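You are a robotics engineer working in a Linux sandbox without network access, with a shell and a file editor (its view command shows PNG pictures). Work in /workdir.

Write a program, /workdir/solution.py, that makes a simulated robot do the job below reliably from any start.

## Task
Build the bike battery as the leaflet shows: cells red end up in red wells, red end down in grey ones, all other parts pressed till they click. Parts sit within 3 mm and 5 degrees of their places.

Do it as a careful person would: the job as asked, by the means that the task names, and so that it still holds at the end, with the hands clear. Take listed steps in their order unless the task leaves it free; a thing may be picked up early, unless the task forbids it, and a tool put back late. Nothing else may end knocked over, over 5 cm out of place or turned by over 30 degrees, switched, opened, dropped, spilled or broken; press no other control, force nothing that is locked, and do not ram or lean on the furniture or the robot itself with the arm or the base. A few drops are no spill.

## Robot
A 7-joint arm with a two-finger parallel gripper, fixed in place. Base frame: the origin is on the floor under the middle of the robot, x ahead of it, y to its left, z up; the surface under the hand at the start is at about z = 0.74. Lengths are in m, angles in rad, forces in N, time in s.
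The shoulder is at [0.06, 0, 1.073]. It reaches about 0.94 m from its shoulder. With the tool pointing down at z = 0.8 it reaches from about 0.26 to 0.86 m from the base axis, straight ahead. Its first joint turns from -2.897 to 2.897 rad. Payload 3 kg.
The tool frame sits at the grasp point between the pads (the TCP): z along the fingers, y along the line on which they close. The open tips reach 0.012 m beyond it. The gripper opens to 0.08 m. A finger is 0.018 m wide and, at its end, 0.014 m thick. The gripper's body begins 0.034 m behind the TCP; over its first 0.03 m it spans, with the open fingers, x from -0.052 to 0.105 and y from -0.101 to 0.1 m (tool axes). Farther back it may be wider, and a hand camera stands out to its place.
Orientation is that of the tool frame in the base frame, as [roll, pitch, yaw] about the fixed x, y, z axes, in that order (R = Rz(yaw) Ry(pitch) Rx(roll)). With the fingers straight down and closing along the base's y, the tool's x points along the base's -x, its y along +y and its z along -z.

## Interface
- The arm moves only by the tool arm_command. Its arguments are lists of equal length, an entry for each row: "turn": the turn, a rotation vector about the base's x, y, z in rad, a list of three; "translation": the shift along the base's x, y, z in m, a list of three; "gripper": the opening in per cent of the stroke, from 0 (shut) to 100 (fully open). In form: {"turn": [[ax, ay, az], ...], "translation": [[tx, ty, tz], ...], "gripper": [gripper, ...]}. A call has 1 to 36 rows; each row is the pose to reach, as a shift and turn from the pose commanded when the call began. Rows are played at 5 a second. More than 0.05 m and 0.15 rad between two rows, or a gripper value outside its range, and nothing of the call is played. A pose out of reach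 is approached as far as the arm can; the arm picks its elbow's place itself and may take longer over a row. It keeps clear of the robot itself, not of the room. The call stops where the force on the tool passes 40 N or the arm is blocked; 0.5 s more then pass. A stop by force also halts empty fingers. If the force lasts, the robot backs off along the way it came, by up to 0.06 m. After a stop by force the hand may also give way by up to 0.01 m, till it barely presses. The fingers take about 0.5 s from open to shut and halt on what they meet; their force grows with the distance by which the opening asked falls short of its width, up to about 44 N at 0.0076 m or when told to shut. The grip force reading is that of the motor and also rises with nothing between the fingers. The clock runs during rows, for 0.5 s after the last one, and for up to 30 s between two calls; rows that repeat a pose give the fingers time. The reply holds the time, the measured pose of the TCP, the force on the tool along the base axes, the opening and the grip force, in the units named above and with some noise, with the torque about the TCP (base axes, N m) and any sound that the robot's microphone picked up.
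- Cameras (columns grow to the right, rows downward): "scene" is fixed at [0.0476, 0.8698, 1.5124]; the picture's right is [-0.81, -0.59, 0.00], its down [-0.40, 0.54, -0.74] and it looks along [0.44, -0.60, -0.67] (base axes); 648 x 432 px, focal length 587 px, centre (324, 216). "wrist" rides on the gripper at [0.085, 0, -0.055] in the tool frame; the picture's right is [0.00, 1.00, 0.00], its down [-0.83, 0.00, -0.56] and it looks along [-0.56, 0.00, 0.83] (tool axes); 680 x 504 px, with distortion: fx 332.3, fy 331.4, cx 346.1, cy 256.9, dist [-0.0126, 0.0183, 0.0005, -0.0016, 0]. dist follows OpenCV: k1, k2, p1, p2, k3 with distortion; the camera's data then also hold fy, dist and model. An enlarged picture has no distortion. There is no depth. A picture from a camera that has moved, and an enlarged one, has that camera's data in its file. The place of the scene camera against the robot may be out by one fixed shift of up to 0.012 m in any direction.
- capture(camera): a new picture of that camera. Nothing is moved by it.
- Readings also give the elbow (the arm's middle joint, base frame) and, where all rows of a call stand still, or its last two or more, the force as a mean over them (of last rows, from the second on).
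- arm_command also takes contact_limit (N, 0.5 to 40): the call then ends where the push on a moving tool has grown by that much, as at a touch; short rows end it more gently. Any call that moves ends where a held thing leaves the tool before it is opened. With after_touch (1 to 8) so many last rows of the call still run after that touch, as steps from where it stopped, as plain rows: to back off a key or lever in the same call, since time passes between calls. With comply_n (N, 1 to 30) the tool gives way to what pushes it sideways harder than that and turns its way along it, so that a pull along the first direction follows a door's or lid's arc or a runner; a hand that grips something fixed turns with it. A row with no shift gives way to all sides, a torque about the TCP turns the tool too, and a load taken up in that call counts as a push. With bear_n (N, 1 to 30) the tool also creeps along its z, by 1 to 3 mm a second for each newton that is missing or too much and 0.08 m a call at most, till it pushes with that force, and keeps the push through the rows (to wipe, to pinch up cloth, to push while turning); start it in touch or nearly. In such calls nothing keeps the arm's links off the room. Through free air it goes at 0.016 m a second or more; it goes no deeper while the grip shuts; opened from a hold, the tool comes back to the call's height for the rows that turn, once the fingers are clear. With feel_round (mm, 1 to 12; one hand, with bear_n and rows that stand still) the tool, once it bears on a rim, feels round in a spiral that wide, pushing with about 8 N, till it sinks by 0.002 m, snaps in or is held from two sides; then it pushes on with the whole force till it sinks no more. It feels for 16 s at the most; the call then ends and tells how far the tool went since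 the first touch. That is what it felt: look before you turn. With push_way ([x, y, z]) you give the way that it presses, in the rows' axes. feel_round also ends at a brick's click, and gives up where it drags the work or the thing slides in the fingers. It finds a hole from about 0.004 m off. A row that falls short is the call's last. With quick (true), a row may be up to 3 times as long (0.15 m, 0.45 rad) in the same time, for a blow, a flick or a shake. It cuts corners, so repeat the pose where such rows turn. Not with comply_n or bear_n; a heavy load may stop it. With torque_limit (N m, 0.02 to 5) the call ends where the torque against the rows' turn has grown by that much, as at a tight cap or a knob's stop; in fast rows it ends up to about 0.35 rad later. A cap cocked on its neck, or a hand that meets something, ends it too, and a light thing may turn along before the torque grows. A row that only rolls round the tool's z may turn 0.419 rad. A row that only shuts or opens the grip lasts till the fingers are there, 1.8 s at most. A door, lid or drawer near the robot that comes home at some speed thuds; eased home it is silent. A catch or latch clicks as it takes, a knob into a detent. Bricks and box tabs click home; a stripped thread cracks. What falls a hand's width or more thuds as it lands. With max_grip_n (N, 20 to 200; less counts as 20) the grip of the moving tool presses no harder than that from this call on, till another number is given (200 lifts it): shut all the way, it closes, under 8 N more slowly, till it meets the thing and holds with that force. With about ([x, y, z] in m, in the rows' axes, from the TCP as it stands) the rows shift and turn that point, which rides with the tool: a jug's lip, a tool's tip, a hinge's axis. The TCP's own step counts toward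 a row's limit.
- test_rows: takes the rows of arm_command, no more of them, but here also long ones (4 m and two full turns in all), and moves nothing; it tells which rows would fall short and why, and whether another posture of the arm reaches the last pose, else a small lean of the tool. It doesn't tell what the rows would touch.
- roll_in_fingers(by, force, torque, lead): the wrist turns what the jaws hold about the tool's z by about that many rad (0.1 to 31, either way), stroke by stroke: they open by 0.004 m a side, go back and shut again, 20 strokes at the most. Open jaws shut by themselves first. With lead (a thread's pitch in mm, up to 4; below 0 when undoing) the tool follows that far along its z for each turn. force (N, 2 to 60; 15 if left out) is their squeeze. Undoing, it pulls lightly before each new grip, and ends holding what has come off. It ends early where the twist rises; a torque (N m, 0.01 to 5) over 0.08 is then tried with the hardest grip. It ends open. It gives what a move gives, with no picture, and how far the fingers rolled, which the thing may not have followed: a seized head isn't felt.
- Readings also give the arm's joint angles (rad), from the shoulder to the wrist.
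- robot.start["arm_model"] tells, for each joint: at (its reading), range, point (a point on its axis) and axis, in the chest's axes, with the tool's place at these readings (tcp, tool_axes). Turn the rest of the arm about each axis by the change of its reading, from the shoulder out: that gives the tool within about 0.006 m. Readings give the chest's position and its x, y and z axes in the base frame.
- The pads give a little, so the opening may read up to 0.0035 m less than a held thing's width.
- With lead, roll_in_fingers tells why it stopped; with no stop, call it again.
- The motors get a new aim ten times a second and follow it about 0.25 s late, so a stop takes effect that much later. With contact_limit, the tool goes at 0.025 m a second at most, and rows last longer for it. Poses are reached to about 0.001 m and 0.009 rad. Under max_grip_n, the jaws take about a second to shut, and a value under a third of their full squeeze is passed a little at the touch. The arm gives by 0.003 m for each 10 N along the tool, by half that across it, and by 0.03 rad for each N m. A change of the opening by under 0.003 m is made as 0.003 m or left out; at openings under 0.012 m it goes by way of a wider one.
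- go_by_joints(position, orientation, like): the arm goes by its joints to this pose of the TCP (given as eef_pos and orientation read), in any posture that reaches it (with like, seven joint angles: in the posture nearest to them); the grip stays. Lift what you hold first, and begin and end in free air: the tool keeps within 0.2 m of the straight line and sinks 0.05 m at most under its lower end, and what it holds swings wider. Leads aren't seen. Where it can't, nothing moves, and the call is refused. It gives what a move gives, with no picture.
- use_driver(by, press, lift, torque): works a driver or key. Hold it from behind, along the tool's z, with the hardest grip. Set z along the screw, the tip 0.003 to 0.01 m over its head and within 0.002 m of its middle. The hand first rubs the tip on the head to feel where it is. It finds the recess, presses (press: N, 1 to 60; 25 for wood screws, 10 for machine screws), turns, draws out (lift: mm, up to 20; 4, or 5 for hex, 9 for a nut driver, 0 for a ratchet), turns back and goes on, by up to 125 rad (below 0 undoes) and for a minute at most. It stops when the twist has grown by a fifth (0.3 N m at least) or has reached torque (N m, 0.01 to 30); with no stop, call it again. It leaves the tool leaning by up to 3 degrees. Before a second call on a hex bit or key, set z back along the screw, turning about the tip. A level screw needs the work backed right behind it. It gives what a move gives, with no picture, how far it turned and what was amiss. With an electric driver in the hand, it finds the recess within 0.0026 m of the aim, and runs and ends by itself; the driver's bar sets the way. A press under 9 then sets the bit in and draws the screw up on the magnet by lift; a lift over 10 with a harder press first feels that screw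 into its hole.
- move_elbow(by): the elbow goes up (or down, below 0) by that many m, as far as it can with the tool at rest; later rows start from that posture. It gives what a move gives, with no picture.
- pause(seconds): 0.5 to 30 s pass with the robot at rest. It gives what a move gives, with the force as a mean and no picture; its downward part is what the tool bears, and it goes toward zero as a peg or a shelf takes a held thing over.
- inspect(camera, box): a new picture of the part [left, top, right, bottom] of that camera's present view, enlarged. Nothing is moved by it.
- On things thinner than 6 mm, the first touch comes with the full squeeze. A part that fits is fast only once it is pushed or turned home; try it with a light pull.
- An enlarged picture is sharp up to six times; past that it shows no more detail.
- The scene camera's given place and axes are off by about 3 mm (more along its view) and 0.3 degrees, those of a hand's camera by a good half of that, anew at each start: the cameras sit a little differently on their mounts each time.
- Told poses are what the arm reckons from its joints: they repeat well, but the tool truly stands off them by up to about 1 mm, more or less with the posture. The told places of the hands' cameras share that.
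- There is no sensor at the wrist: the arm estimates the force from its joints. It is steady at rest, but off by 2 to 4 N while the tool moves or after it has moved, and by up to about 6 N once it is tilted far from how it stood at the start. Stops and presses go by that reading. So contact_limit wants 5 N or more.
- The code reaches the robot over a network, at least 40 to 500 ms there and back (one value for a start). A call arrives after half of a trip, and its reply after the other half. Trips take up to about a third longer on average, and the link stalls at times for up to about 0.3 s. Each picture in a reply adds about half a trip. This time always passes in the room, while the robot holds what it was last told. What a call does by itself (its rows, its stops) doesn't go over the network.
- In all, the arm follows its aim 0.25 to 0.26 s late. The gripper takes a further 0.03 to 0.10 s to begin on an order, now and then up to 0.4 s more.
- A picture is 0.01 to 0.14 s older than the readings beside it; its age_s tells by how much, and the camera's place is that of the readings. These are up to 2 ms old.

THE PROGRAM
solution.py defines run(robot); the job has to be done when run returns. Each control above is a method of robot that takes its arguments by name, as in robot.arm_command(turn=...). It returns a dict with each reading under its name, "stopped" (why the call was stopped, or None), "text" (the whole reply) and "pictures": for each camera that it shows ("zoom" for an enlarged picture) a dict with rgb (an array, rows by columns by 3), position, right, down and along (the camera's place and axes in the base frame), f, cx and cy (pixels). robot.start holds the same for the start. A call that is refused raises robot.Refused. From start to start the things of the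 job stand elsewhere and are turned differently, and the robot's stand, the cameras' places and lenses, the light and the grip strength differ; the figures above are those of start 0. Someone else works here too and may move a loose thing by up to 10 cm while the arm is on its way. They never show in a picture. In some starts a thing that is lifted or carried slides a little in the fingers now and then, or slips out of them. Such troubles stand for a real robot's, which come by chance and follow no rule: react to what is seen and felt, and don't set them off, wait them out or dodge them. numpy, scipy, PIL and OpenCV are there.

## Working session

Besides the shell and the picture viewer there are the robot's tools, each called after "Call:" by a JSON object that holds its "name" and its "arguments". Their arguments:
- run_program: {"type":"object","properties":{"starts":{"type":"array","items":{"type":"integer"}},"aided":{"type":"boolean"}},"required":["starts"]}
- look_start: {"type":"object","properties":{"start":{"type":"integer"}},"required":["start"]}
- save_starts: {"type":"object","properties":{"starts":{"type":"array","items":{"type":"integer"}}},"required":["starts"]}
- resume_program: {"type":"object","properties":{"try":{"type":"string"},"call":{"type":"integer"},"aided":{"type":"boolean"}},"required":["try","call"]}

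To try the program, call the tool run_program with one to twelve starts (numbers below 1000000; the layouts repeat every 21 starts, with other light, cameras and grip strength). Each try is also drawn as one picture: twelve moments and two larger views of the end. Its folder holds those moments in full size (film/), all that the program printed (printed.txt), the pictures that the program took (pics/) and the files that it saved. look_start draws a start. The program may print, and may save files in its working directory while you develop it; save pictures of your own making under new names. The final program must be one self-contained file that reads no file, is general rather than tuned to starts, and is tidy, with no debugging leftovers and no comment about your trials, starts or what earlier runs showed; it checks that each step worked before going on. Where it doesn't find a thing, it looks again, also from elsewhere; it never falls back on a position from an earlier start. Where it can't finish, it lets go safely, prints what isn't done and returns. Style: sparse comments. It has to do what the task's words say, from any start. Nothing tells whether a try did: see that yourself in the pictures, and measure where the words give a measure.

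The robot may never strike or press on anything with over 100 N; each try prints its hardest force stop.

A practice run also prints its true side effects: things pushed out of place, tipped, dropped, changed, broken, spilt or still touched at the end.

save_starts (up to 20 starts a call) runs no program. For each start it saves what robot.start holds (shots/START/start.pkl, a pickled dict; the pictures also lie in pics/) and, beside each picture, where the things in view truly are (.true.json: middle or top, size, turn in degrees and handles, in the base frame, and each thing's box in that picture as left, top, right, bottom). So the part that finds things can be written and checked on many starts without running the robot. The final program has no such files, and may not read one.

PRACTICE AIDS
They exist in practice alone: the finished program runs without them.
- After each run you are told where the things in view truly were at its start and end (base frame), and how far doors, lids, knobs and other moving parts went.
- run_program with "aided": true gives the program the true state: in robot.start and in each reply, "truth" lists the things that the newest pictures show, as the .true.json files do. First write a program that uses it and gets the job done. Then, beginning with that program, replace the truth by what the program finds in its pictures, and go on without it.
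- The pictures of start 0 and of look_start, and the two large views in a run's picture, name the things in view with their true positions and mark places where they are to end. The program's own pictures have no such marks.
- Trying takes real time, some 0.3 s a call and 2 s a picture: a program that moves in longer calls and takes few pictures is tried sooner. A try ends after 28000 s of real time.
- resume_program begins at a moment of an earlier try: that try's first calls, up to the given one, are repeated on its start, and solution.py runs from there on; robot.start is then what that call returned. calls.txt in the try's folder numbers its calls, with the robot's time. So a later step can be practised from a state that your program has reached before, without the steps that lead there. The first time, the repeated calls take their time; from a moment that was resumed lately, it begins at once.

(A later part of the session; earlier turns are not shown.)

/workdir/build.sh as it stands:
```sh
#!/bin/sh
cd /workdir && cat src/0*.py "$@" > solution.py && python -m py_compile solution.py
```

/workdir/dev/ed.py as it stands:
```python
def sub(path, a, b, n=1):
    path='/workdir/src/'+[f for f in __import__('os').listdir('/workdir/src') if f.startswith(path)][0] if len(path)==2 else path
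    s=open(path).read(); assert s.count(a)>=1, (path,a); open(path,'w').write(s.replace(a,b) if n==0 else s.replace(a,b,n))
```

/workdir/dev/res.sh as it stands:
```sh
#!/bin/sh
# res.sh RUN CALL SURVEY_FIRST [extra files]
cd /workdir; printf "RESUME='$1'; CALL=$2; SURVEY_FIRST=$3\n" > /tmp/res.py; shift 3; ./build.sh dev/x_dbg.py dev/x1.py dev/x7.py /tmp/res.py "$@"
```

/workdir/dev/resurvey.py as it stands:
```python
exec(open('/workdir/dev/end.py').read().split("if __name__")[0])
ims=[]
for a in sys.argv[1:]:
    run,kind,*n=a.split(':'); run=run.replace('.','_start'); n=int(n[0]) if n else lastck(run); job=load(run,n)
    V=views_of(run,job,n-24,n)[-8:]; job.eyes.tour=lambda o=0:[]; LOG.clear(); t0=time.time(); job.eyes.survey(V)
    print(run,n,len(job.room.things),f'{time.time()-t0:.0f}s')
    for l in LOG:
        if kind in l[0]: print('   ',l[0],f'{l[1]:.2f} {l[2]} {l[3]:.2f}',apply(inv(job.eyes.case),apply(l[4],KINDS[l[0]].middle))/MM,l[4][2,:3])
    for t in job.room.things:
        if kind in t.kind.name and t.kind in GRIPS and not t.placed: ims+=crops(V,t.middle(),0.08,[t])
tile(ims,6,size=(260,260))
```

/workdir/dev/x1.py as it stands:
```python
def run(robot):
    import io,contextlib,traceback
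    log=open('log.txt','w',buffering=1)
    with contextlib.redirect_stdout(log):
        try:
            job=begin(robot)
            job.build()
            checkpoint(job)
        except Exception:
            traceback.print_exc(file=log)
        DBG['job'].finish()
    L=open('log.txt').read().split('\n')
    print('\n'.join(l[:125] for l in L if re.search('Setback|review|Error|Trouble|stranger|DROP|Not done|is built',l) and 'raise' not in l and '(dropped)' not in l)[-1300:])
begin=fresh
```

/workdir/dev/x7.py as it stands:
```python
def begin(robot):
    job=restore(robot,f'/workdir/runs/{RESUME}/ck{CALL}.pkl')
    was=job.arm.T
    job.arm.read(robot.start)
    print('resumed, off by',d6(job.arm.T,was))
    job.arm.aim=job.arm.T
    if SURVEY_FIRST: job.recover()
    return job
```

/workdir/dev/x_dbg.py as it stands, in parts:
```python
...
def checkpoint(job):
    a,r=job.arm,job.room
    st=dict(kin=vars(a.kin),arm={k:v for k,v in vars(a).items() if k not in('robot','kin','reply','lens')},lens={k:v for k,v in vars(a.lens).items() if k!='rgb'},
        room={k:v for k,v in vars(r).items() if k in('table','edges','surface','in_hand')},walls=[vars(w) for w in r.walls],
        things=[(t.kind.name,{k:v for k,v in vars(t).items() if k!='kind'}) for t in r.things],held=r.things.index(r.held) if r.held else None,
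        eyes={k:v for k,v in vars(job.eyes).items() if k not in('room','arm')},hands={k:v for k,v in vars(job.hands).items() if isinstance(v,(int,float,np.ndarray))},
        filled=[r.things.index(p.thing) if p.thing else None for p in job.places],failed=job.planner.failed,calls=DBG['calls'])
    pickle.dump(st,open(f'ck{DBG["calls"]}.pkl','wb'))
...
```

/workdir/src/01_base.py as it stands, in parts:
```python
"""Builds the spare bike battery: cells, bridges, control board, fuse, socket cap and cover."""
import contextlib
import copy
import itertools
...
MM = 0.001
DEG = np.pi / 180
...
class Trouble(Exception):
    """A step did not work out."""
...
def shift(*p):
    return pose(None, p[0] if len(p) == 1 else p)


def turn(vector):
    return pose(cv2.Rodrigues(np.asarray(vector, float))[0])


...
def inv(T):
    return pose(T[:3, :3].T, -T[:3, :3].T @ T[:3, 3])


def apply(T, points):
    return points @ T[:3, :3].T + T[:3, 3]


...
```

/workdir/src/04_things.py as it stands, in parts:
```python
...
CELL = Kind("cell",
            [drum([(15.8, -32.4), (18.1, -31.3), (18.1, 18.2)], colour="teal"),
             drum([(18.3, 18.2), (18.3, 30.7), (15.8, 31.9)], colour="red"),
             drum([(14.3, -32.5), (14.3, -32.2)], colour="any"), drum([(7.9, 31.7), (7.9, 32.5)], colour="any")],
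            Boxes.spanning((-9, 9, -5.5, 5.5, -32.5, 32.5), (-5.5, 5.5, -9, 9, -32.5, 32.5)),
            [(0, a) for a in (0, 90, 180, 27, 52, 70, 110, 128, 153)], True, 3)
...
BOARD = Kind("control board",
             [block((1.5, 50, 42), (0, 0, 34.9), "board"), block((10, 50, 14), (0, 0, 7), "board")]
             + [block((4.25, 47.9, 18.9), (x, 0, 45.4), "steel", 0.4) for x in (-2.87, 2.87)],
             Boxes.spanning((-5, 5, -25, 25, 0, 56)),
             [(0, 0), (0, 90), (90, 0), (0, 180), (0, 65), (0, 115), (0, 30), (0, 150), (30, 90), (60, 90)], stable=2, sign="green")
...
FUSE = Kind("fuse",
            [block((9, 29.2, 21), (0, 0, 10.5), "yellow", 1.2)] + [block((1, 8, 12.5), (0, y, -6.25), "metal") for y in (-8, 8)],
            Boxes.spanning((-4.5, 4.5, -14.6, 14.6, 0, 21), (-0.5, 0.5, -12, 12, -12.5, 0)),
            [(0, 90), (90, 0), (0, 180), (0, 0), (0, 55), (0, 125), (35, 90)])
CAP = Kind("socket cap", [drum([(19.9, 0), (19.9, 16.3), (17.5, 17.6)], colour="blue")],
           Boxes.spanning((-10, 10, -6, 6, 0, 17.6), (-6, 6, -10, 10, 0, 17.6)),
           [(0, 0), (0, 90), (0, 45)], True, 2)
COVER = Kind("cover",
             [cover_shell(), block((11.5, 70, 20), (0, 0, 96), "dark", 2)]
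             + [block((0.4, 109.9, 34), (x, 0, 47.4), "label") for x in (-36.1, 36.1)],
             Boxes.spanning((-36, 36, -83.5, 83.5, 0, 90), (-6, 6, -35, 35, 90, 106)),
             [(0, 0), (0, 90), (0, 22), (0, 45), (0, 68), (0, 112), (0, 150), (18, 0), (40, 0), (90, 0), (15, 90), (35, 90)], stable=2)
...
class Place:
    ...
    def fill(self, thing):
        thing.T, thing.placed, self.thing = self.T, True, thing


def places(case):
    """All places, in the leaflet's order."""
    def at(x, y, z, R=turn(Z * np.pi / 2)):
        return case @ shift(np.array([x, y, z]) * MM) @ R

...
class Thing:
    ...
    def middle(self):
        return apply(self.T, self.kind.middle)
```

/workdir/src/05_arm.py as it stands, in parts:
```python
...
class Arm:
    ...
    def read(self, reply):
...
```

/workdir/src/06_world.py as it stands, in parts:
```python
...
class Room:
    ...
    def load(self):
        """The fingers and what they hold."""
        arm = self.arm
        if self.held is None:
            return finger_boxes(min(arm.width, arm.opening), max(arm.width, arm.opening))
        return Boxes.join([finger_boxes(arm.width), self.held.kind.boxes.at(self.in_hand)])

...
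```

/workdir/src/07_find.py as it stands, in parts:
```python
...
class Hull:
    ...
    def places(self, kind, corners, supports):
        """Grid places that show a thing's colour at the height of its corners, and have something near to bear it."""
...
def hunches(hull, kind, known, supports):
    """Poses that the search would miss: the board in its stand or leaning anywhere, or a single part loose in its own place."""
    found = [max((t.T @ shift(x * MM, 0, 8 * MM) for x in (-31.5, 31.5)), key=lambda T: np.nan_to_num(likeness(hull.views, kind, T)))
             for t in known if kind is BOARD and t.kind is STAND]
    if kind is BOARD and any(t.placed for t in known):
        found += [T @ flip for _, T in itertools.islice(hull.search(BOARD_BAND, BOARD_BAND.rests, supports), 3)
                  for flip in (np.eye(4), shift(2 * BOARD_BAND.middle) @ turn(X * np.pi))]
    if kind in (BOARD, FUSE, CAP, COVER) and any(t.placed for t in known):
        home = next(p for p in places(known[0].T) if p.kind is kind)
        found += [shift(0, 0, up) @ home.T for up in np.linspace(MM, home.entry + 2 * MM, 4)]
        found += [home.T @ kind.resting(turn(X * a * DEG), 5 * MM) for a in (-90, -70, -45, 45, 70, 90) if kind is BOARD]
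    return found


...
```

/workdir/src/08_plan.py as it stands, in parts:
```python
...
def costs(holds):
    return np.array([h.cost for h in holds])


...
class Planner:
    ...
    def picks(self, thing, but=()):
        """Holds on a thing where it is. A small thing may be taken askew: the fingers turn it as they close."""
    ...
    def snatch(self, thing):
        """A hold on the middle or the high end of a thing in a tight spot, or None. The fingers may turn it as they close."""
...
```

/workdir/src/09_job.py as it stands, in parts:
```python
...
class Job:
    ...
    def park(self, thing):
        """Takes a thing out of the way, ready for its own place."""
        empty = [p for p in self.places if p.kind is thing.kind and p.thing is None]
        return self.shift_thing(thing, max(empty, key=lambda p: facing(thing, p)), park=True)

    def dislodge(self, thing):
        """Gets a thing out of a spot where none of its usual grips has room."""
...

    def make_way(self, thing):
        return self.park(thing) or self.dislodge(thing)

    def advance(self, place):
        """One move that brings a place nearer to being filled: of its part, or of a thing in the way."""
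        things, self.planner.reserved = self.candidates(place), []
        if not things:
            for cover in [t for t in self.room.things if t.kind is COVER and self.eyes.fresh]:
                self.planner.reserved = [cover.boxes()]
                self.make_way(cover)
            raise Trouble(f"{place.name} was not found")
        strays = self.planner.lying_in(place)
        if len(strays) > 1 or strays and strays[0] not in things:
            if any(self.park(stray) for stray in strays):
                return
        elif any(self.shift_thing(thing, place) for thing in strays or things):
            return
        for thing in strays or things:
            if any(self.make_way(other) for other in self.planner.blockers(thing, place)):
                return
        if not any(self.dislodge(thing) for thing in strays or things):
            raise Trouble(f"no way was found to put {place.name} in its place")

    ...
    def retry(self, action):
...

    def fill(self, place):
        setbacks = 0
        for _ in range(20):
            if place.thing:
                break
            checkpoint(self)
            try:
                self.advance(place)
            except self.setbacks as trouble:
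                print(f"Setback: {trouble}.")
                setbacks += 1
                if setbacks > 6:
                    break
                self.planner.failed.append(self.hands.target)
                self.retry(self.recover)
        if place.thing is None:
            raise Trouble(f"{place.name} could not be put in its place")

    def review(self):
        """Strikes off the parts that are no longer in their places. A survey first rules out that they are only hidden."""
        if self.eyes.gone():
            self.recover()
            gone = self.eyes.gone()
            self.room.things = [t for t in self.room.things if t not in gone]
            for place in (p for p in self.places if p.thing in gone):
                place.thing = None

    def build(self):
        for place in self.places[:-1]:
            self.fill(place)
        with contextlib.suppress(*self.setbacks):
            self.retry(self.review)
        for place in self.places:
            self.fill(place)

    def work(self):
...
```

```bash
cd /workdir && export OMP_NUM_THREADS=1 OPENBLAS_NUM_THREADS=1 && python - <<'E'
exec(open('dev/ed.py').read())
sub('07','''    """Poses that the search would miss: the board in its stand or leaning anywhere, or a single part loose in its own place."""
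''','''    """Poses that the search would miss: the board in its stand or leaning anywhere, or a part loose in the pack."""
''')
sub('07','''    if kind in (BOARD, FUSE, CAP, COVER) and any(t.placed for t in known):
''','''    if kind is CELL and sum(t.placed for t in known) > 3:
        found += [known[0].T @ shift(0, y * MM, 43.8 * MM) @ turn(X * a * DEG) for y in (0, -13, 13, -26, 26, -39, 39) for a in (-90, 90)]
    if kind in (BOARD, FUSE, CAP, COVER) and any(t.placed for t in known):
''')
E
./build.sh dev/x_dbg.py dev/x1.py; head -c 600 dev/off.py; python dev/resurvey.py 044.82:cell:471 044.82:cell:502 044.82:cell:448 2>&1 | tail -40
```

```text
import glob,sys
for f in sorted(glob.glob('/workdir/src/0*.py'))+['/workdir/dev/x_dbg.py']: exec(compile(open(f).read(),f,'exec'))
sys.path.insert(0,'/workdir/dev'); from tile import tile
class NoRobot: start=None; Refused=Exception
def load(run,n): return restore(NoRobot(),f'/workdir/runs/{run}/ck{n}.pkl')
044_start82 471 23 67s
    cell 0.42 13 0.41 [-0.31  0.92 44.13] [-0. -1. -0.]
    cell 0.00 4 0.01 [-2.92 37.47 52.14] [0.02 0.99 0.1 ]
    cell 0.38 2 0.12 [  6.3  -18.68  67.26] [-0.96  0.04 -0.27]
    cell 0.33 1 0.21 [ 4.38 -2.85 60.83] [-1.    0.07 -0.01]
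044_start82 502 23 65s
    cell 0.45 14 0.38 [ 0.68  0.82 47.24] [-0.99 -0.07 -0.09]
    cell 0.38 1 0.13 [  4.82 -17.66  62.24] [-1.    0.   -0.02]
044_start82 448 23 70s
    cell 0.41 11 0.42 [-0.4   0.78 44.33] [ 0.15 -0.99  0.01]
    cell 0.41 1 0.24 [ 4.42  4.3  61.15] [-1.  0.  0.]
    cell 0.39 1 0.13 [11.45  5.99 81.86] [-1.    0.   -0.07]
```

View /workdir/v/a.png

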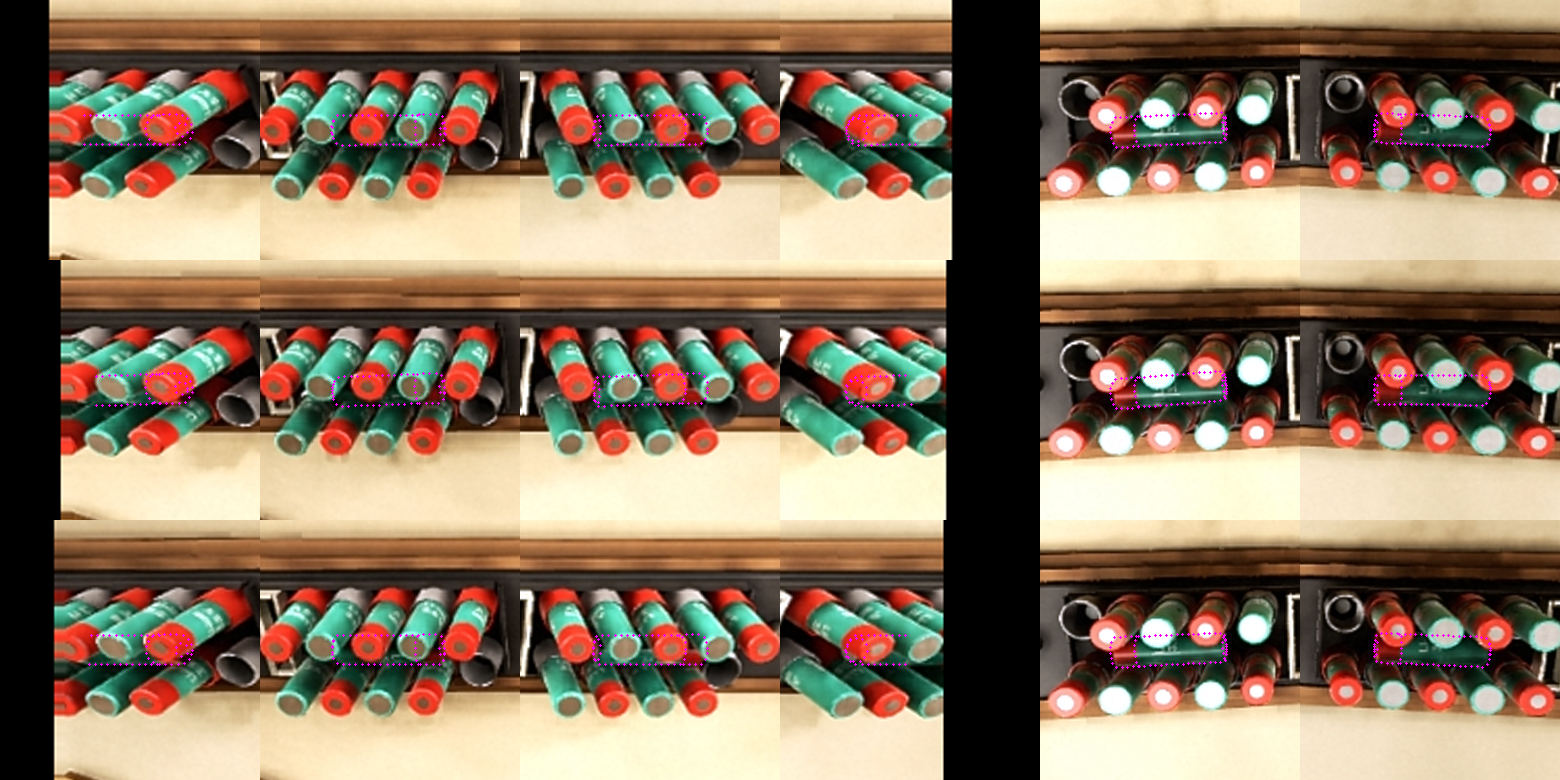

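```bash
cd /workdir && export OMP_NUM_THREADS=1 OPENBLAS_NUM_THREADS=1 && cat > dev/t6.py <<'E'
exec(open('/workdir/dev/end.py').read().split("if __name__")[0])
job=load('044_start82',448); room=job.room; C=job.eyes.case
thing=[t for t in room.things if t.kind is CELL and not t.placed][0]
for y in (0.8,13,20,30):
    thing.T=C@shift(-0.0004,y*MM,0.0442)@turn(X*-np.pi/2); thing.level=False
    print('y',y,'picks',costs(job.planner.picks(thing)).min())
    t0=time.time(); h=job.planner.snatch(thing); print(' snatch',f'{time.time()-t0:.0f}s', h and (round(h.cost,1),round(h.grip.cost,1),h.grip.width,h.opening,(inv(C)@h.tool)[:3].round(3).tolist()))
    near=sorted((t for t in room.things if t.kind is CELL and t.placed),key=lambda t:np.linalg.norm(t.middle()-thing.middle()))
    for k in (1,2,4):
        hs=job.planner.picks(thing,near[:k]); h=min(hs,key=lambda h:h.cost+(h.grip.cost if h.grip else 0))
        print('  without',k,[tuple((apply(inv(C),t.middle())/MM).round()[:2]) for t in near[:k]],np.isfinite(costs(hs)).sum(),h.cost,h.grip and (h.grip.width,h.opening,(inv(C)@h.tool)[:3].round(3).tolist()))
E
python dev/t6.py
```

```text
y 0.8 picks inf
 snatch 7s None
  without 1 [(np.float64(-19.0), np.float64(-0.0))] 0 inf None
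  without 2 [(np.float64(-19.0), np.float64(-0.0)), (np.float64(19.0), np.float64(0.0))] 4 1.2936112583247337 (0.018000000000000002, np.float64(0.034), [[0.0, -1.0, 0.0, -0.0], [-1.0, 0.0, 0.0, 0.001], [-0.0, -0.0, -1.0, 0.051]])
  without 4 [(np.float64(-19.0), np.float64(-0.0)), (np.float64(19.0), np.float64(0.0)), (np.float64(-19.0), np.float64(26.0)), (np.float64(19.0), np.float64(26.0))] 8 1.2947582649870275 (0.018000000000000002, np.float64(0.034), [[0.0, -1.0, 0.0, -0.0], [-1.0, 0.0, 0.0, 0.021], [-0.0, -0.0, -1.0, 0.051]])
y 13 picks inf
 snatch 6s None
  without 1 [(np.float64(-19.0), np.float64(26.0))] 0 inf None
  without 2 [(np.float64(-19.0), np.float64(26.0)), (np.float64(-19.0), np.float64(-0.0))] 0 inf None
  without 4 [(np.float64(-19.0), np.float64(26.0)), (np.float64(-19.0), np.float64(-0.0)), (np.float64(19.0), np.float64(26.0)), (np.float64(19.0), np.float64(0.0))] 8 1.2936142613939103 (0.018000000000000002, np.float64(0.034), [[0.0, -1.0, -0.0, -0.0], [-1.0, 0.0, 0.0, 0.003], [-0.0, -0.0, -1.0, 0.051]])
y 20 picks inf
 snatch 7s None
  without 1 [(np.float64(-19.0), np.float64(26.0))] 0 inf None
  without 2 [(np.float64(-19.0), np.float64(26.0)), (np.float64(19.0), np.float64(26.0))] 2 1.4228187228477418 (0.018000000000000002, np.float64(0.034), [[0.0, -1.0, 0.0, -0.0], [-1.0, 0.0, 0.0, 0.03], [-0.0, -0.0, -1.0, 0.051]])
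  without 4 [(np.float64(-19.0), np.float64(26.0)), (np.float64(19.0), np.float64(26.0)), (np.float64(-19.0), np.float64(-0.0)), (np.float64(19.0), np.float64(0.0))] 10 1.2936242537427214 (0.018000000000000002, np.float64(0.034), [[0.0, -1.0, -0.0, -0.0], [-1.0, 0.0, 0.0, -0.001], [-0.0, -0.0, -1.0, 0.051]])
y 30 picks inf
 snatch 8s (np.float64(1.3), np.float64(1.7), np.float64(0.068), np.float64(0.08), [[-1.0, -0.0, 0.0, -0.0], [-0.0, 0.985, -0.174, 0.031], [-0.0, -0.174, -0.985, 0.053]])
  without 1 [(np.float64(-19.0), np.float64(26.0))] 0 inf None
  without 2 [(np.float64(-19.0), np.float64(26.0)), (np.float64(19.0), np.float64(26.0))] 4 1.2939947587454077 (0.018000000000000002, np.float64(0.034), [[0.0, -1.0, -0.0, -0.0], [-1.0, 0.0, 0.0, 0.029], [-0.0, -0.0, -1.0, 0.051]])
  without 4 [(np.float64(-19.0), np.float64(26.0)), (np.float64(19.0), np.float64(26.0)), (np.float64(-19.0), np.float64(52.0)), (np.float64(-19.0), np.float64(-0.0))] 8 0.8713829563109963 (0.018000000000000002, np.float64(0.034), [[0.0, -1.0, 0.0, -0.0], [-1.0, 0.0, 0.0, 0.05], [-0.0, -0.0, -1.0, 0.051]])
```

```bash
cd /workdir && python --version && python - <<'E'
exec(open('dev/ed.py').read())
sub('09','''    def make_way(self, thing):
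''','''    def dig_out(self, cell):
        """Frees a cell that lies between the rows, by taking out the two that stand beside its middle."""
        back = inv(self.eyes.case)
        x, y, _ = apply(back, cell.middle())
        beside = [p for p in self.places if p.kind is CELL and p.thing and abs((back @ p.T)[1, 3] - y) < 13 * MM]
        if cell.kind is not CELL or abs(x) > 10 * MM or not beside:
            return False
        for place in beside:
            self.park(place.vacate())
        return self.park(cell)

    def make_way(self, thing):
''')
sub('09','''        if not any(self.dislodge(thing) for thing in strays or things):
''','''        if not any(self.dig_out(thing) or self.dislodge(thing) for thing in strays or things):
''')
s=open('src/09_job.py').read()
a=s.index('    def fill(self, place):'); b=s.index('    def review(self):')
s=s[:a]+'''    def complete(self, wanted):
        """Works on the first empty one of these places till there is none."""
        moves, setbacks = collections.Counter(), collections.Counter()
        while not all(p.thing for p in wanted):
            place = next(p for p in wanted if p.thing is None)
            moves[place] += 1
            if moves[place] > 20 or setbacks[place] > 6:
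                raise Trouble(f"{place.name} could not be put in its place")
            checkpoint(self)
            try:
                self.advance(place)
            except self.setbacks as trouble:
                print(f"Setback: {trouble}.")
                setbacks[place] += 1
                self.planner.failed.append(self.hands.target)
                self.retry(self.recover)

'''+s[b:]
open('src/09_job.py','w').write(s)
sub('09','''        for place in self.places[:-1]:
            self.fill(place)
        with contextlib.suppress(*self.setbacks):
            self.retry(self.review)
        for place in self.places:
            self.fill(place)
''','''        self.complete(self.places[:-1])
        with contextlib.suppress(*self.setbacks):
            self.retry(self.review)
        self.complete(self.places)
''')
sub('09','''            for place in (p for p in self.places if p.thing in gone):
                place.thing = None
''','''            for place in (p for p in self.places if p.thing in gone):
                place.vacate()
''')
sub('04','''        thing.T, thing.placed, self.thing = self.T, True, thing
''','''        thing.T, thing.placed, self.thing = self.T, True, thing

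    def vacate(self):
        thing, self.thing = self.thing, None
        thing.placed = False
        return thing
''')
sub('01','import contextlib\n','import collections\nimport contextlib\n')
E
grep -n "fill(" src/*.py dev/x*.py; ./dev/res.sh 044_start82 427 1
```

```text
Python 3.13.15
src/04_things.py:107:    def fill(self, thing):
src/09_job.py:312:        place.fill(thing)
src/09_job.py:537:                    place.fill(cell)
```

```bash
cd /workdir && python - <<'E'
exec(open('dev/ed.py').read())
sub('09','''        x, y, _ = apply(back, cell.middle())
''','''        x, y, z = apply(back, cell.middle())
''')
sub('09','''        if cell.kind is not CELL or abs(x) > 10 * MM or not beside:
            return False
        for place in beside:
            self.park(place.vacate())
        return self.park(cell)
''','''        if cell.kind is not CELL or abs(x) > 8 * MM or z > 52 * MM or not beside:
            return False
        return all(self.park(place.vacate()) for place in beside) and self.park(cell)
''')
E
./dev/res.sh 044_start82 427 1
```

```text
(no output)
```

Call:
{"name": "resume_program", "arguments": {"try": "044_start82", "call": 427}}

```text
start 82: the program ran to its end; ended at 1587 s after 469 calls; force stops 0; side effects: none; picture: runs/045_start82/film.png
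truly, at the start (base frame, m): battery cell middle [0.33, 0.406, 0.772], turned 43.0 degrees; battery cell middle [0.474, 0.607, 0.772], turned 52.0 degrees; battery cell middle [0.476, 0.478, 0.776], turned -16.0 degrees; battery cell middle [0.524, 0.478, 0.776], turned 21.0 degrees; battery cell middle [0.357, 0.317, 0.772], turned 54.0 degrees; battery cell middle [0.524, 0.43, 0.776], turned 95.0 degrees; battery cell middle [0.476, 0.382, 0.776], turned 132.0 degrees; battery cell middle [0.578, 0.345, 0.772], turned -77.0 degrees; battery cell middle [0.476, 0.334, 0.776], turned -154.0 degrees; battery cell middle [0.524, 0.334, 0.776], turned -117.0 degrees; cell bridge middle [0.47, -0.345, 0.751], turned -150.0 degrees; cell bridge middle [0.481, -0.124, 0.751], turned 161.0 degrees; cell bridge middle [0.681, -0.091, 0.751], turned -127.0 degrees; cell bridge middle [0.588, -0.133, 0.751], turned 50.0 degrees; cell bridge middle [0.394, -0.262, 0.751], turned 156.0 degrees; control board middle [0.693, 0.05, 0.776], turned -120.0 degrees
truly, at the end (base frame, m): plug-in fuse middle [0.491, 0.027, 0.773], turned -90.0 degrees; socket cap middle [0.491, 0.233, 0.763], turned 16.0 degrees; battery hood middle [0.491, 0.13, 0.808], turned -90.0 degrees; battery base middle [0.491, 0.13, 0.762], turned -90.0 degrees; parts holder middle [0.678, 0.024, 0.751], turned -120.0 degrees; cell holder middle [0.5, 0.43, 0.752], turned -90.0 degrees; leaflet middle [0.854, 0.161, 0.873], turned -92.0 degrees
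Setback: the arm was stopped on its way (stopped in row 8: the held thing left the tool; the commanded pose is now the measur
  [813] review [0.81 0.8  0.76 0.84 0.78  nan  nan 1.   0.98 0.88  nan 1.    nan 1.   0.2  0.56 0.95 0.9 ]
The battery is built.
```

```bash
cd /workdir && grep -nE "PLAN|Setback|resumed|heard" runs/045_start82/log.txt | cut -c1-170; grep -c "heard: snap" runs/045_start82/log.txt
```

```text
1:resumed, off by [0.4 0.  0.2 0.  0.  0. ]
5:[448] t=825 PLAN a cell, red end up 5.8 w18 t0o3>t0o8 home=False from [-19.  -0.  46.]
14:[463] t=877 PLAN a cell, red end down 3.4 w18 t0o8>t0o8 home=False from [19.  0. 46.]
24:[480] t=916 PLAN a cell, red end up 11.3 w18 t0o8>t0o8 home=False from [-0.42  0.68 47.15]
36:[496] t=951 PLAN again 8.9 w18 t0o8>t0o8 home=False from [  67.92 -387.05    9.15]
39:[502] t=972 PLAN a cell, red end up 0.0 w18 t0o8>t0o8 home=True from [168.14  38.08  32.5 ]
53:[526] t=1007 PLAN a cell, red end down 1.2 w18 t0o8>t0o3 home=True from [117.78 -37.57  32.5 ]
64:[547] t=1034 PLAN a cell, red end down 2.7 w18 t15o8>t75o5 home=True from [  68.33 -387.21    9.15]
78:[571] t=1067 PLAN a bridge 0.0 w12 t0o8>t0o8 home=True from [  -8.64 -265.89    0.  ]
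93:    [594] arm_command {} at [  0.3  -52.42  97.27] F [-3.6 -0.4 14.6] w 11.0 | heard: snap
96:[597] t=1100 PLAN a bridge 0.6 w12 t15o8>t15o8 home=True from [  98.26 -274.72    0.  ]
109:    [619] arm_command {} at [  0.8  -24.82  98.57] F [-0.3 -4.  17.7] w 11.0 | heard: snap
112:[622] t=1129 PLAN a bridge 0.0 w12 t0o8>t0o8 home=True from [ 191.17 -232.61    0.  ]
125:    [644] arm_command {} at [ 0.89 -0.12 96.47] F [-1.3 -4.8 18.2] w 11.0 | heard: snap
128:[647] t=1159 PLAN a bridge 0.0 w12 t0o8>t0o8 home=True from [ -96.16 -403.91    0.  ]
142:    [669] arm_command {} at [ 0.98 26.58 96.77] F [-3.7 -2.4 23.9] w 11.0 | heard: snap
145:[672] t=1192 PLAN a bridge 0.0 w12 t0o8>t0o8 home=True from [ -19.63 -487.57    0.  ]
151:    [684] arm_command {} at [  52.08 -334.41  163.57] F [-0.2 -1.2 -0.1] w 0.0 | heard: thud stopped in row 8: the held thing left the tool; the commanded pose is now
153:Setback: the arm was stopped on its way (stopped in row 8: the held thing left the tool; the commanded pose is now the measured one).
157:[705] t=1240 PLAN a bridge 0.0 w12 t0o8>t0o8 home=True from [  34.83 -390.3     0.  ]
172:    [729] arm_command {} at [ 0.78 52.38 95.87] F [-2.7 -2.9 27.8] w 11.0 | heard: snap
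175:[732] t=1305 PLAN the control board 2.3 w50 t0o8>t0o8 home=True from [203.26 -92.21   8.  ]
187:    [753] arm_command {} at [  0.61 -79.42  67.27] F [-2.3 -0.4 13.7] w 49.2 | heard: snap
190:[756] t=1333 PLAN the fuse 2.0 w29 t23o8>t67o8 home=True from [ 188.43 -416.28    4.5 ]
205:    [777] arm_command {} at [   0.92 -125.62   45.17] F [-0.2  0.7  7.2] w 28.1 | heard: snap
208:[780] t=1367 PLAN the socket cap 1.2 w20 t23o8>t23o8 home=True from [ 201.73 -340.93    0.  ]
228:    [805] arm_command {} at [ 0.66 91.58 31.67] F [-5.3 -5.1 20.8] w 18.7 | heard: snap
232:[813] t=1415 PLAN the cover 10.8 w3 t35o8>t35o8 home=False from [268.16 277.22  36.3 ]
243:[832] t=1456 PLAN the cover 4.7 w70 t30o5>t60o5 home=False from [214.82 212.01  36.3 ]
257:[853] t=1495 PLAN the cover 0.0 w12 t0o8>t0o8 home=True from [168.2  163.17   0.  ]
277:[876] t=1544 PLAN again 0.0 w12 t3o8>t3o8 home=True from [  0.  -12.   13.6]
290:    [891] arm_command {} at [  0.79 -11.32 122.57] F [-0.5  0.4 26.2] w 11.5 | heard: snap
9
```

View /workdir/runs/045_start82/film.png

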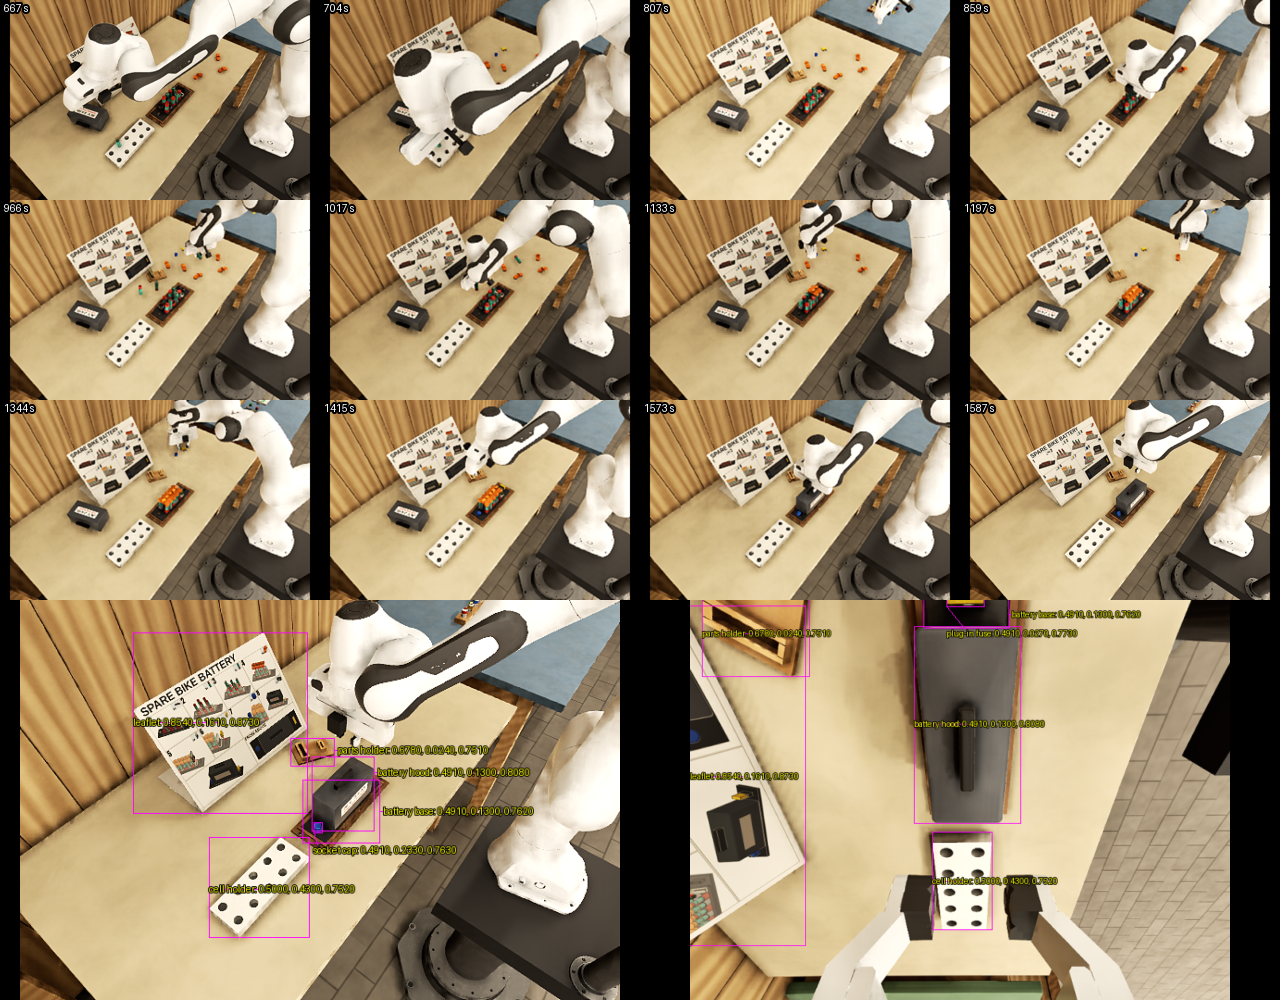

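```bash
cd /workdir && ./build.sh dev/x_dbg.py dev/x1.py && tail -3 solution.py
```

```text
    L=open('log.txt').read().split('\n')
    print('\n'.join(l[:125] for l in L if re.search('Setback|review|Error|Trouble|stranger|DROP|Not done|is built',l) and 'raise' not in l and '(dropped)' not in l)[-1300:])
begin=fresh
```

Call:
{"name": "run_program", "arguments": {"starts": [84,85,86,87,88,89,90]}}

```text
start 84: the program ran to its end; ended at 1319 s after 754 calls; force stops 0; side effects: none; picture: runs/046_start84/film.png
truly, at the start (base frame, m): battery cell middle [0.434, 0.573, 0.772], turned -21.0 degrees; battery cell middle [0.591, 0.678, 0.772], turned 74.0 degrees; battery cell middle [0.516, 0.519, 0.776], turned -13.0 degrees; battery cell middle [0.564, 0.521, 0.776], turned 24.0 degrees; battery cell middle [0.374, 0.441, 0.772], turned 147.0 degrees; battery cell middle [0.566, 0.473, 0.776], turned 98.0 degrees; battery cell middle [0.52, 0.423, 0.776], turned 135.0 degrees; battery cell middle [0.568, 0.425, 0.776], turned 172.0 degrees; battery cell middle [0.38, 0.275, 0.772], turned -13.0 degrees; battery cell middle [0.57, 0.377, 0.776], turned -114.0 degrees; cell bridge middle [0.686, 0.219, 0.751], turned -91.0 degrees; cell bridge middle [0.675, 0.146, 0.751], turned -58.0 degrees; cell bridge middle [0.481, -0.027, 0.751], turned -49.0 degrees; cell bridge middle [0.668, 0.059, 0.751], turned 161.0 degrees; cell bridge middle [0.632, -0.29, 0.751], turned -87.0 degrees; control board middle [0.683, -0.046, 0.776], turned -101.0 degrees
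truly, at the end (base frame, m): plug-in fuse middle [0.54, 0.077, 0.772], turned 91.0 degrees; battery hood middle [0.54, 0.18, 0.808], turned -90.0 degrees; battery base middle [0.54, 0.18, 0.762], turned -90.0 degrees; leaflet middle [0.878, 0.15, 0.873], turned -95.0 degrees; parts holder middle [0.677, -0.075, 0.751], turned -101.0 degrees; cell holder middle [0.542, 0.472, 0.752], turned -87.0 degrees
Setback: the cell slipped out of the fingers.
Setback: the arm was stopped on its way (stopped in row 17: the held thing left the tool; the commanded pose is now the measu
Setback: the arm was stopped on its way (stopped in row 16: the held thing left the tool; the commanded pose is now the measu
Setback: the arm was stopped on its way (stopped in row 10: the held thing left the tool; the commanded pose is now the measu
  [673] review [0.76 0.87 0.86 0.87 0.85  nan 0.82 0.92 0.82  nan  nan 0.94  nan 0.77 0.68 0.38 0.85 0.97]
Setback: the cover is not where it was.
The battery is built.

start 85: the program ran to its end; ended at 1665 s after 900 calls; force stops 0; side effects: none; picture: runs/046_start85/film.png
truly, at the start (base frame, m): battery cell middle [0.553, 0.6, 0.772], turned 93.0 degrees; battery cell middle [0.63, 0.611, 0.772], turned -87.0 degrees; battery cell middle [0.536, 0.471, 0.776], turned -17.0 degrees; battery cell middle [0.584, 0.47, 0.776], turned 20.0 degrees; battery cell middle [0.387, 0.344, 0.772], turned 96.0 degrees; battery cell middle [0.583, 0.422, 0.776], turned 94.0 degrees; battery cell middle [0.534, 0.375, 0.776], turned 131.0 degrees; battery cell middle [0.582, 0.374, 0.776], turned 168.0 degrees; battery cell middle [0.46, 0.17, 0.772], turned 175.0 degrees; battery cell middle [0.581, 0.326, 0.776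], turned -118.0 degrees; cell bridge middle [0.72, 0.078, 0.751], turned 128.0 degrees; cell bridge middle [0.755, -0.134, 0.751], turned 165.0 degrees; cell bridge middle [0.415, 0.036, 0.751], turned -98.0 degrees; cell bridge middle [0.441, -0.196, 0.751], turned -176.0 degrees; cell bridge middle [0.475, -0.331, 0.751], turned 19.0 degrees; control board middle [0.582, -0.126, 0.776], turned -117.0 degrees
truly, at the end (base frame, m): plug-in fuse middle [0.54, 0.027, 0.772], turned -90.0 degrees; battery hood middle [0.54, 0.13, 0.808], turned 90.0 degrees; battery base middle [0.54, 0.13, 0.762], turned -90.0 degrees; leaflet middle [0.872, 0.124, 0.873], turned -91.0 degrees; parts holder middle [0.569, -0.153, 0.751], turned -117.0 degrees; cell holder middle [0.559, 0.423, 0.752], turned -91.0 degrees
Setback: the cell slipped out of the fingers.
Setback: the cell slipped out of the fingers.
Setback: the arm was stopped on its way (stopped in row 14: the held thing left the tool; the commanded pose is now the measu
Setback: the fingers did not get to the cell.
Setback: the fingers did not get to the cell.
Setback: the fingers did not get to the cell.
Setback: the cell is not where it was.
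Setback: the bridge is not where it was.
Setback: the arm was stopped on its way (stopped in row 4: the held thing left the tool; the commanded pose is now the measur
Setback: the arm was stopped on its way (stopped in row 7: the held thing left the tool; the commanded pose is now the measur
  [828] review [0.88 0.87 0.86 0.88 0.79 0.86  nan 1.   0.94  nan  nan 1.    nan 0.98 0.69 0.49 0.96 0.95]
The battery is built.

start 86: the program ran to its end; ended at 848 s after 521 calls; force stops 0; side effects: none; picture: runs/046_start86/film.png
truly, at the start (base frame, m): battery cell middle [0.719, 0.233, 0.772], turned 35.0 degrees; battery cell middle [0.851, 0.054, 0.772], turned -84.0 degrees; battery cell middle [0.674, 0.114, 0.776], turned -62.0 degrees; battery cell middle [0.708, 0.079, 0.776], turned -25.0 degrees; battery cell middle [0.64, 0.08, 0.776], turned 12.0 degrees; battery cell middle [0.673, 0.046, 0.776], turned 49.0 degrees; battery cell middle [0.606, 0.047, 0.776], turned 86.0 degrees; battery cell middle [0.639, 0.013, 0.776], turned 123.0 degrees; battery cell middle [0.39, -0.153, 0.772], turned 144.0 degrees; battery cell middle [0.605, -0.021, 0.776], turned -163.0 degrees; cell bridge middle [0.467, -0.614, 0.751], turned -163.0 degrees; cell bridge middle [0.254, -0.285, 0.751], turned 49.0 degrees; cell bridge middle [0.3, -0.476, 0.751], turned 89.0 degrees; cell bridge middle [0.217, -0.584, 0.751], turned 7.0 degrees; cell bridge middle [0.172, -0.367, 0.751], turned -29.0 degrees; control board middle [0.528, -0.395, 0.776], turned -149.0 degrees
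truly, at the end (base frame, m): plug-in fuse middle [0.437, -0.257, 0.773], turned -135.0 degrees; socket cap middle [0.582, -0.111, 0.763], turned -142.0 degrees; battery hood middle [0.509, -0.184, 0.808], turned 45.0 degrees; battery base middle [0.509, -0.184, 0.762], turned -135.0 degrees; parts holder middle [0.502, -0.41, 0.751], turned -149.0 degrees; cell holder middle [0.657, 0.063, 0.752], turned -136.0 degrees; leaflet middle [0.707, -0.488, 0.873], turned -133.0 degrees
  [470] review [0.83 0.92 0.74 0.88 0.93  nan 0.95 1.   0.98 0.95  nan  nan 1.    nan 0.67 0.46 0.92 0.95]
The battery is built.

start 87: the program ran to its end; ended at 957 s after 619 calls; force stops 0; side effects: none; picture: runs/046_start87/film.png
truly, at the start (base frame, m): battery cell middle [0.444, 0.502, 0.772], turned -29.0 degrees; battery cell middle [0.558, 0.621, 0.772], turned 89.0 degrees; battery cell middle [0.564, 0.49, 0.776], turned -12.0 degrees; battery cell middle [0.612, 0.493, 0.776], turned 25.0 degrees; battery cell middle [0.482, 0.39, 0.772], turned 35.0 degrees; battery cell middle [0.615, 0.445, 0.776], turned 99.0 degrees; battery cell middle [0.571, 0.394, 0.776], turned 136.0 degrees; battery cell middle [0.789, 0.401, 0.772], turned -151.0 degrees; battery cell middle [0.447, 0.159, 0.772], turned -86.0 degrees; battery cell middle [0.622, 0.35, 0.776], turned -113.0 degrees; cell bridge middle [0.716, 0.097, 0.751], turned -164.0 degrees; cell bridge middle [0.692, -0.229, 0.751], turned 17.0 degrees; cell bridge middle [0.695, -0.32, 0.751], turned 21.0 degrees; cell bridge middle [0.76, -0.219, 0.751], turned 140.0 degrees; cell bridge middle [0.54, -0.172, 0.751], turned 107.0 degrees; control board middle [0.691, -0.046, 0.776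], turned -66.0 degrees
truly, at the end (base frame, m): plug-in fuse middle [0.59, 0.027, 0.772], turned -90.0 degrees; battery hood middle [0.59, 0.13, 0.808], turned -90.0 degrees; battery base middle [0.59, 0.13, 0.762], turned -90.0 degrees; parts holder middle [0.704, -0.074, 0.751], turned -66.0 degrees; leaflet middle [0.929, 0.067, 0.873], turned -94.0 degrees; cell holder middle [0.591, 0.444, 0.752], turned -86.0 degrees
Setback: the cell slipped out of the fingers.
Setback: the arm was stopped on its way (stopped in row 4: the held thing left the tool; the commanded pose is now the measur
  [586] review [0.84 0.76 0.89 0.91 0.72 1.    nan 1.   0.93  nan  nan 1.   1.   0.62  nan 0.73 0.98 0.95]
The battery is built.

start 88: the program ran to its end; ended at 812 s after 541 calls; force stops 0; side effects: none; picture: runs/046_start88/film.png
truly, at the start (base frame, m): battery cell middle [0.439, 0.616, 0.772], turned -25.0 degrees; battery cell middle [0.692, 0.632, 0.772], turned 51.0 degrees; battery cell middle [0.439, 0.511, 0.776], turned -48.0 degrees; battery cell middle [0.48, 0.485, 0.776], turned -11.0 degrees; battery cell middle [0.414, 0.47, 0.776], turned 26.0 degrees; battery cell middle [0.454, 0.444, 0.776], turned 63.0 degrees; battery cell middle [0.388, 0.43, 0.776], turned 100.0 degrees; battery cell middle [0.428, 0.404, 0.776], turned 137.0 degrees; battery cell middle [0.367, 0.242, 0.772], turned 119.0 degrees; battery cell middle [0.403, 0.363, 0.776], turned -149.0 degrees; cell bridge middle [0.371, -0.276, 0.751], turned 140.0 degrees; cell bridge middle [0.361, 0.077, 0.751], turned 119.0 degrees; cell bridge middle [0.45, -0.112, 0.751], turned 130.0 degrees; cell bridge middle [0.676, -0.242, 0.751], turned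 21.0 degrees; cell bridge middle [0.403, -0.014, 0.751], turned 98.0 degrees; control board middle [0.592, -0.025, 0.776], turned -54.0 degrees
truly, at the end (base frame, m): plug-in fuse middle [0.49, 0.077, 0.772], turned -90.0 degrees; battery hood middle [0.49, 0.18, 0.808], turned 90.0 degrees; battery base middle [0.49, 0.18, 0.762], turned -90.0 degrees; parts holder middle [0.61, -0.049, 0.751], turned -54.0 degrees; cell holder middle [0.434, 0.457, 0.752], turned -122.0 degrees; leaflet middle [0.85, 0.167, 0.873], turned -96.0 degrees
Setback: the fuse is not where it was.
  [494] review [0.77 0.67 0.85 0.9  0.91 0.94 1.   1.    nan  nan 1.    nan  nan 0.68 0.98 0.5  0.93 0.9 ]
The battery is built.

start 89: the program ran to its end; ended at 925 s after 537 calls; force stops 0; side effects: none; picture: runs/046_start89/film.png
truly, at the start (base frame, m): battery cell middle [0.446, 0.547, 0.772], turned 69.0 degrees; battery cell middle [0.635, 0.473, 0.772], turned -84.0 degrees; battery cell middle [0.526, 0.428, 0.776], turned -16.0 degrees; battery cell middle [0.574, 0.428, 0.776], turned 21.0 degrees; battery cell middle [0.404, 0.311, 0.772], turned -70.0 degrees; battery cell middle [0.574, 0.38, 0.776], turned 95.0 degrees; battery cell middle [0.526, 0.332, 0.776], turned 132.0 degrees; battery cell middle [0.574, 0.332, 0.776], turned 169.0 degrees; battery cell middle [0.665, 0.138, 0.772], turned 41.0 degrees; battery cell middle [0.574, 0.284, 0.776], turned -117.0 degrees; cell bridge middle [0.439, -0.168, 0.751], turned 137.0 degrees; cell bridge middle [0.633, 0.015, 0.751], turned -101.0 degrees; cell bridge middle [0.405, 0.035, 0.751], turned 60.0 degrees; cell bridge middle [0.453, -0.368, 0.751], turned 153.0 degrees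; cell bridge middle [0.604, -0.348, 0.751], turned 3.0 degrees; control board middle [0.664, -0.089, 0.776], turned -83.0 degrees
truly, at the end (base frame, m): plug-in fuse middle [0.54, -0.024, 0.773], turned -91.0 degrees; socket cap middle [0.54, 0.182, 0.763], turned -98.0 degrees; battery hood middle [0.54, 0.079, 0.808], turned -90.0 degrees; battery base middle [0.54, 0.079, 0.762], turned -90.0 degrees; parts holder middle [0.668, -0.118, 0.751], turned -83.0 degrees; cell holder middle [0.55, 0.38, 0.752], turned -90.0 degrees; leaflet middle [0.875, -0.056, 0.873], turned -76.0 degrees
  [468] review [0.8  0.77 0.82 0.91 0.88 1.    nan 0.99  nan 0.95  nan 1.   0.81  nan 1.   0.68 0.99 0.94]
The battery is built.

start 90: the program ran to its end; ended at 1111 s after 680 calls; force stops 0; side effects: none; picture: runs/046_start90/film.png
truly, at the start (base frame, m): battery cell middle [0.219, 0.691, 0.772], turned -112.0 degrees; battery cell middle [0.389, 0.709, 0.772], turned 59.0 degrees; battery cell middle [0.273, 0.564, 0.776], turned 25.0 degrees; battery cell middle [0.309, 0.595, 0.776], turned 62.0 degrees; battery cell middle [0.235, 0.397, 0.772], turned 51.0 degrees; battery cell middle [0.34, 0.559, 0.776], turned 136.0 degrees; battery cell middle [0.336, 0.492, 0.776], turned 173.0 degrees; battery cell middle [0.372, 0.523, 0.776], turned -150.0 degrees; battery cell middle [0.405, 0.274, 0.772], turned 10.0 degrees; battery cell middle [0.404, 0.487, 0.776], turned -76.0 degrees; cell bridge middle [0.879, 0.096, 0.751], turned -134.0 degrees; cell bridge middle [0.691, 0.404, 0.751], turned 94.0 degrees; cell bridge middle [0.73, -0.094, 0.751], turned -10.0 degrees; cell bridge middle [0.819, -0.008, 0.751], turned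 50.0 degrees; cell bridge middle [0.786, 0.294, 0.751], turned 153.0 degrees; control board middle [0.686, 0.164, 0.776], turned -33.0 degrees
truly, at the end (base frame, m): plug-in fuse middle [0.61, 0.224, 0.772], turned -44.0 degrees; socket cap middle [0.464, 0.37, 0.763], turned -178.0 degrees; battery hood middle [0.537, 0.297, 0.808], turned -45.0 degrees; battery base middle [0.537, 0.297, 0.762], turned -45.0 degrees; parts holder middle [0.711, 0.148, 0.751], turned -33.0 degrees; cell holder middle [0.322, 0.543, 0.752], turned -49.0 degrees; leaflet middle [0.806, 0.602, 0.873], turned -54.0 degrees
  [517] review [0.9  0.89 0.86 0.89 0.88  nan 0.98 0.93  nan 0.92 0.69  nan  nan 1.   1.   0.46 0.93 0.9 ]
Setback: the arm was stopped on its way (stopped in row 6: the held thing left the tool; the commanded pose is now the measur
  [602] stranger False
Setback: something has been moved.
  [654] stranger True
The battery is built.
```

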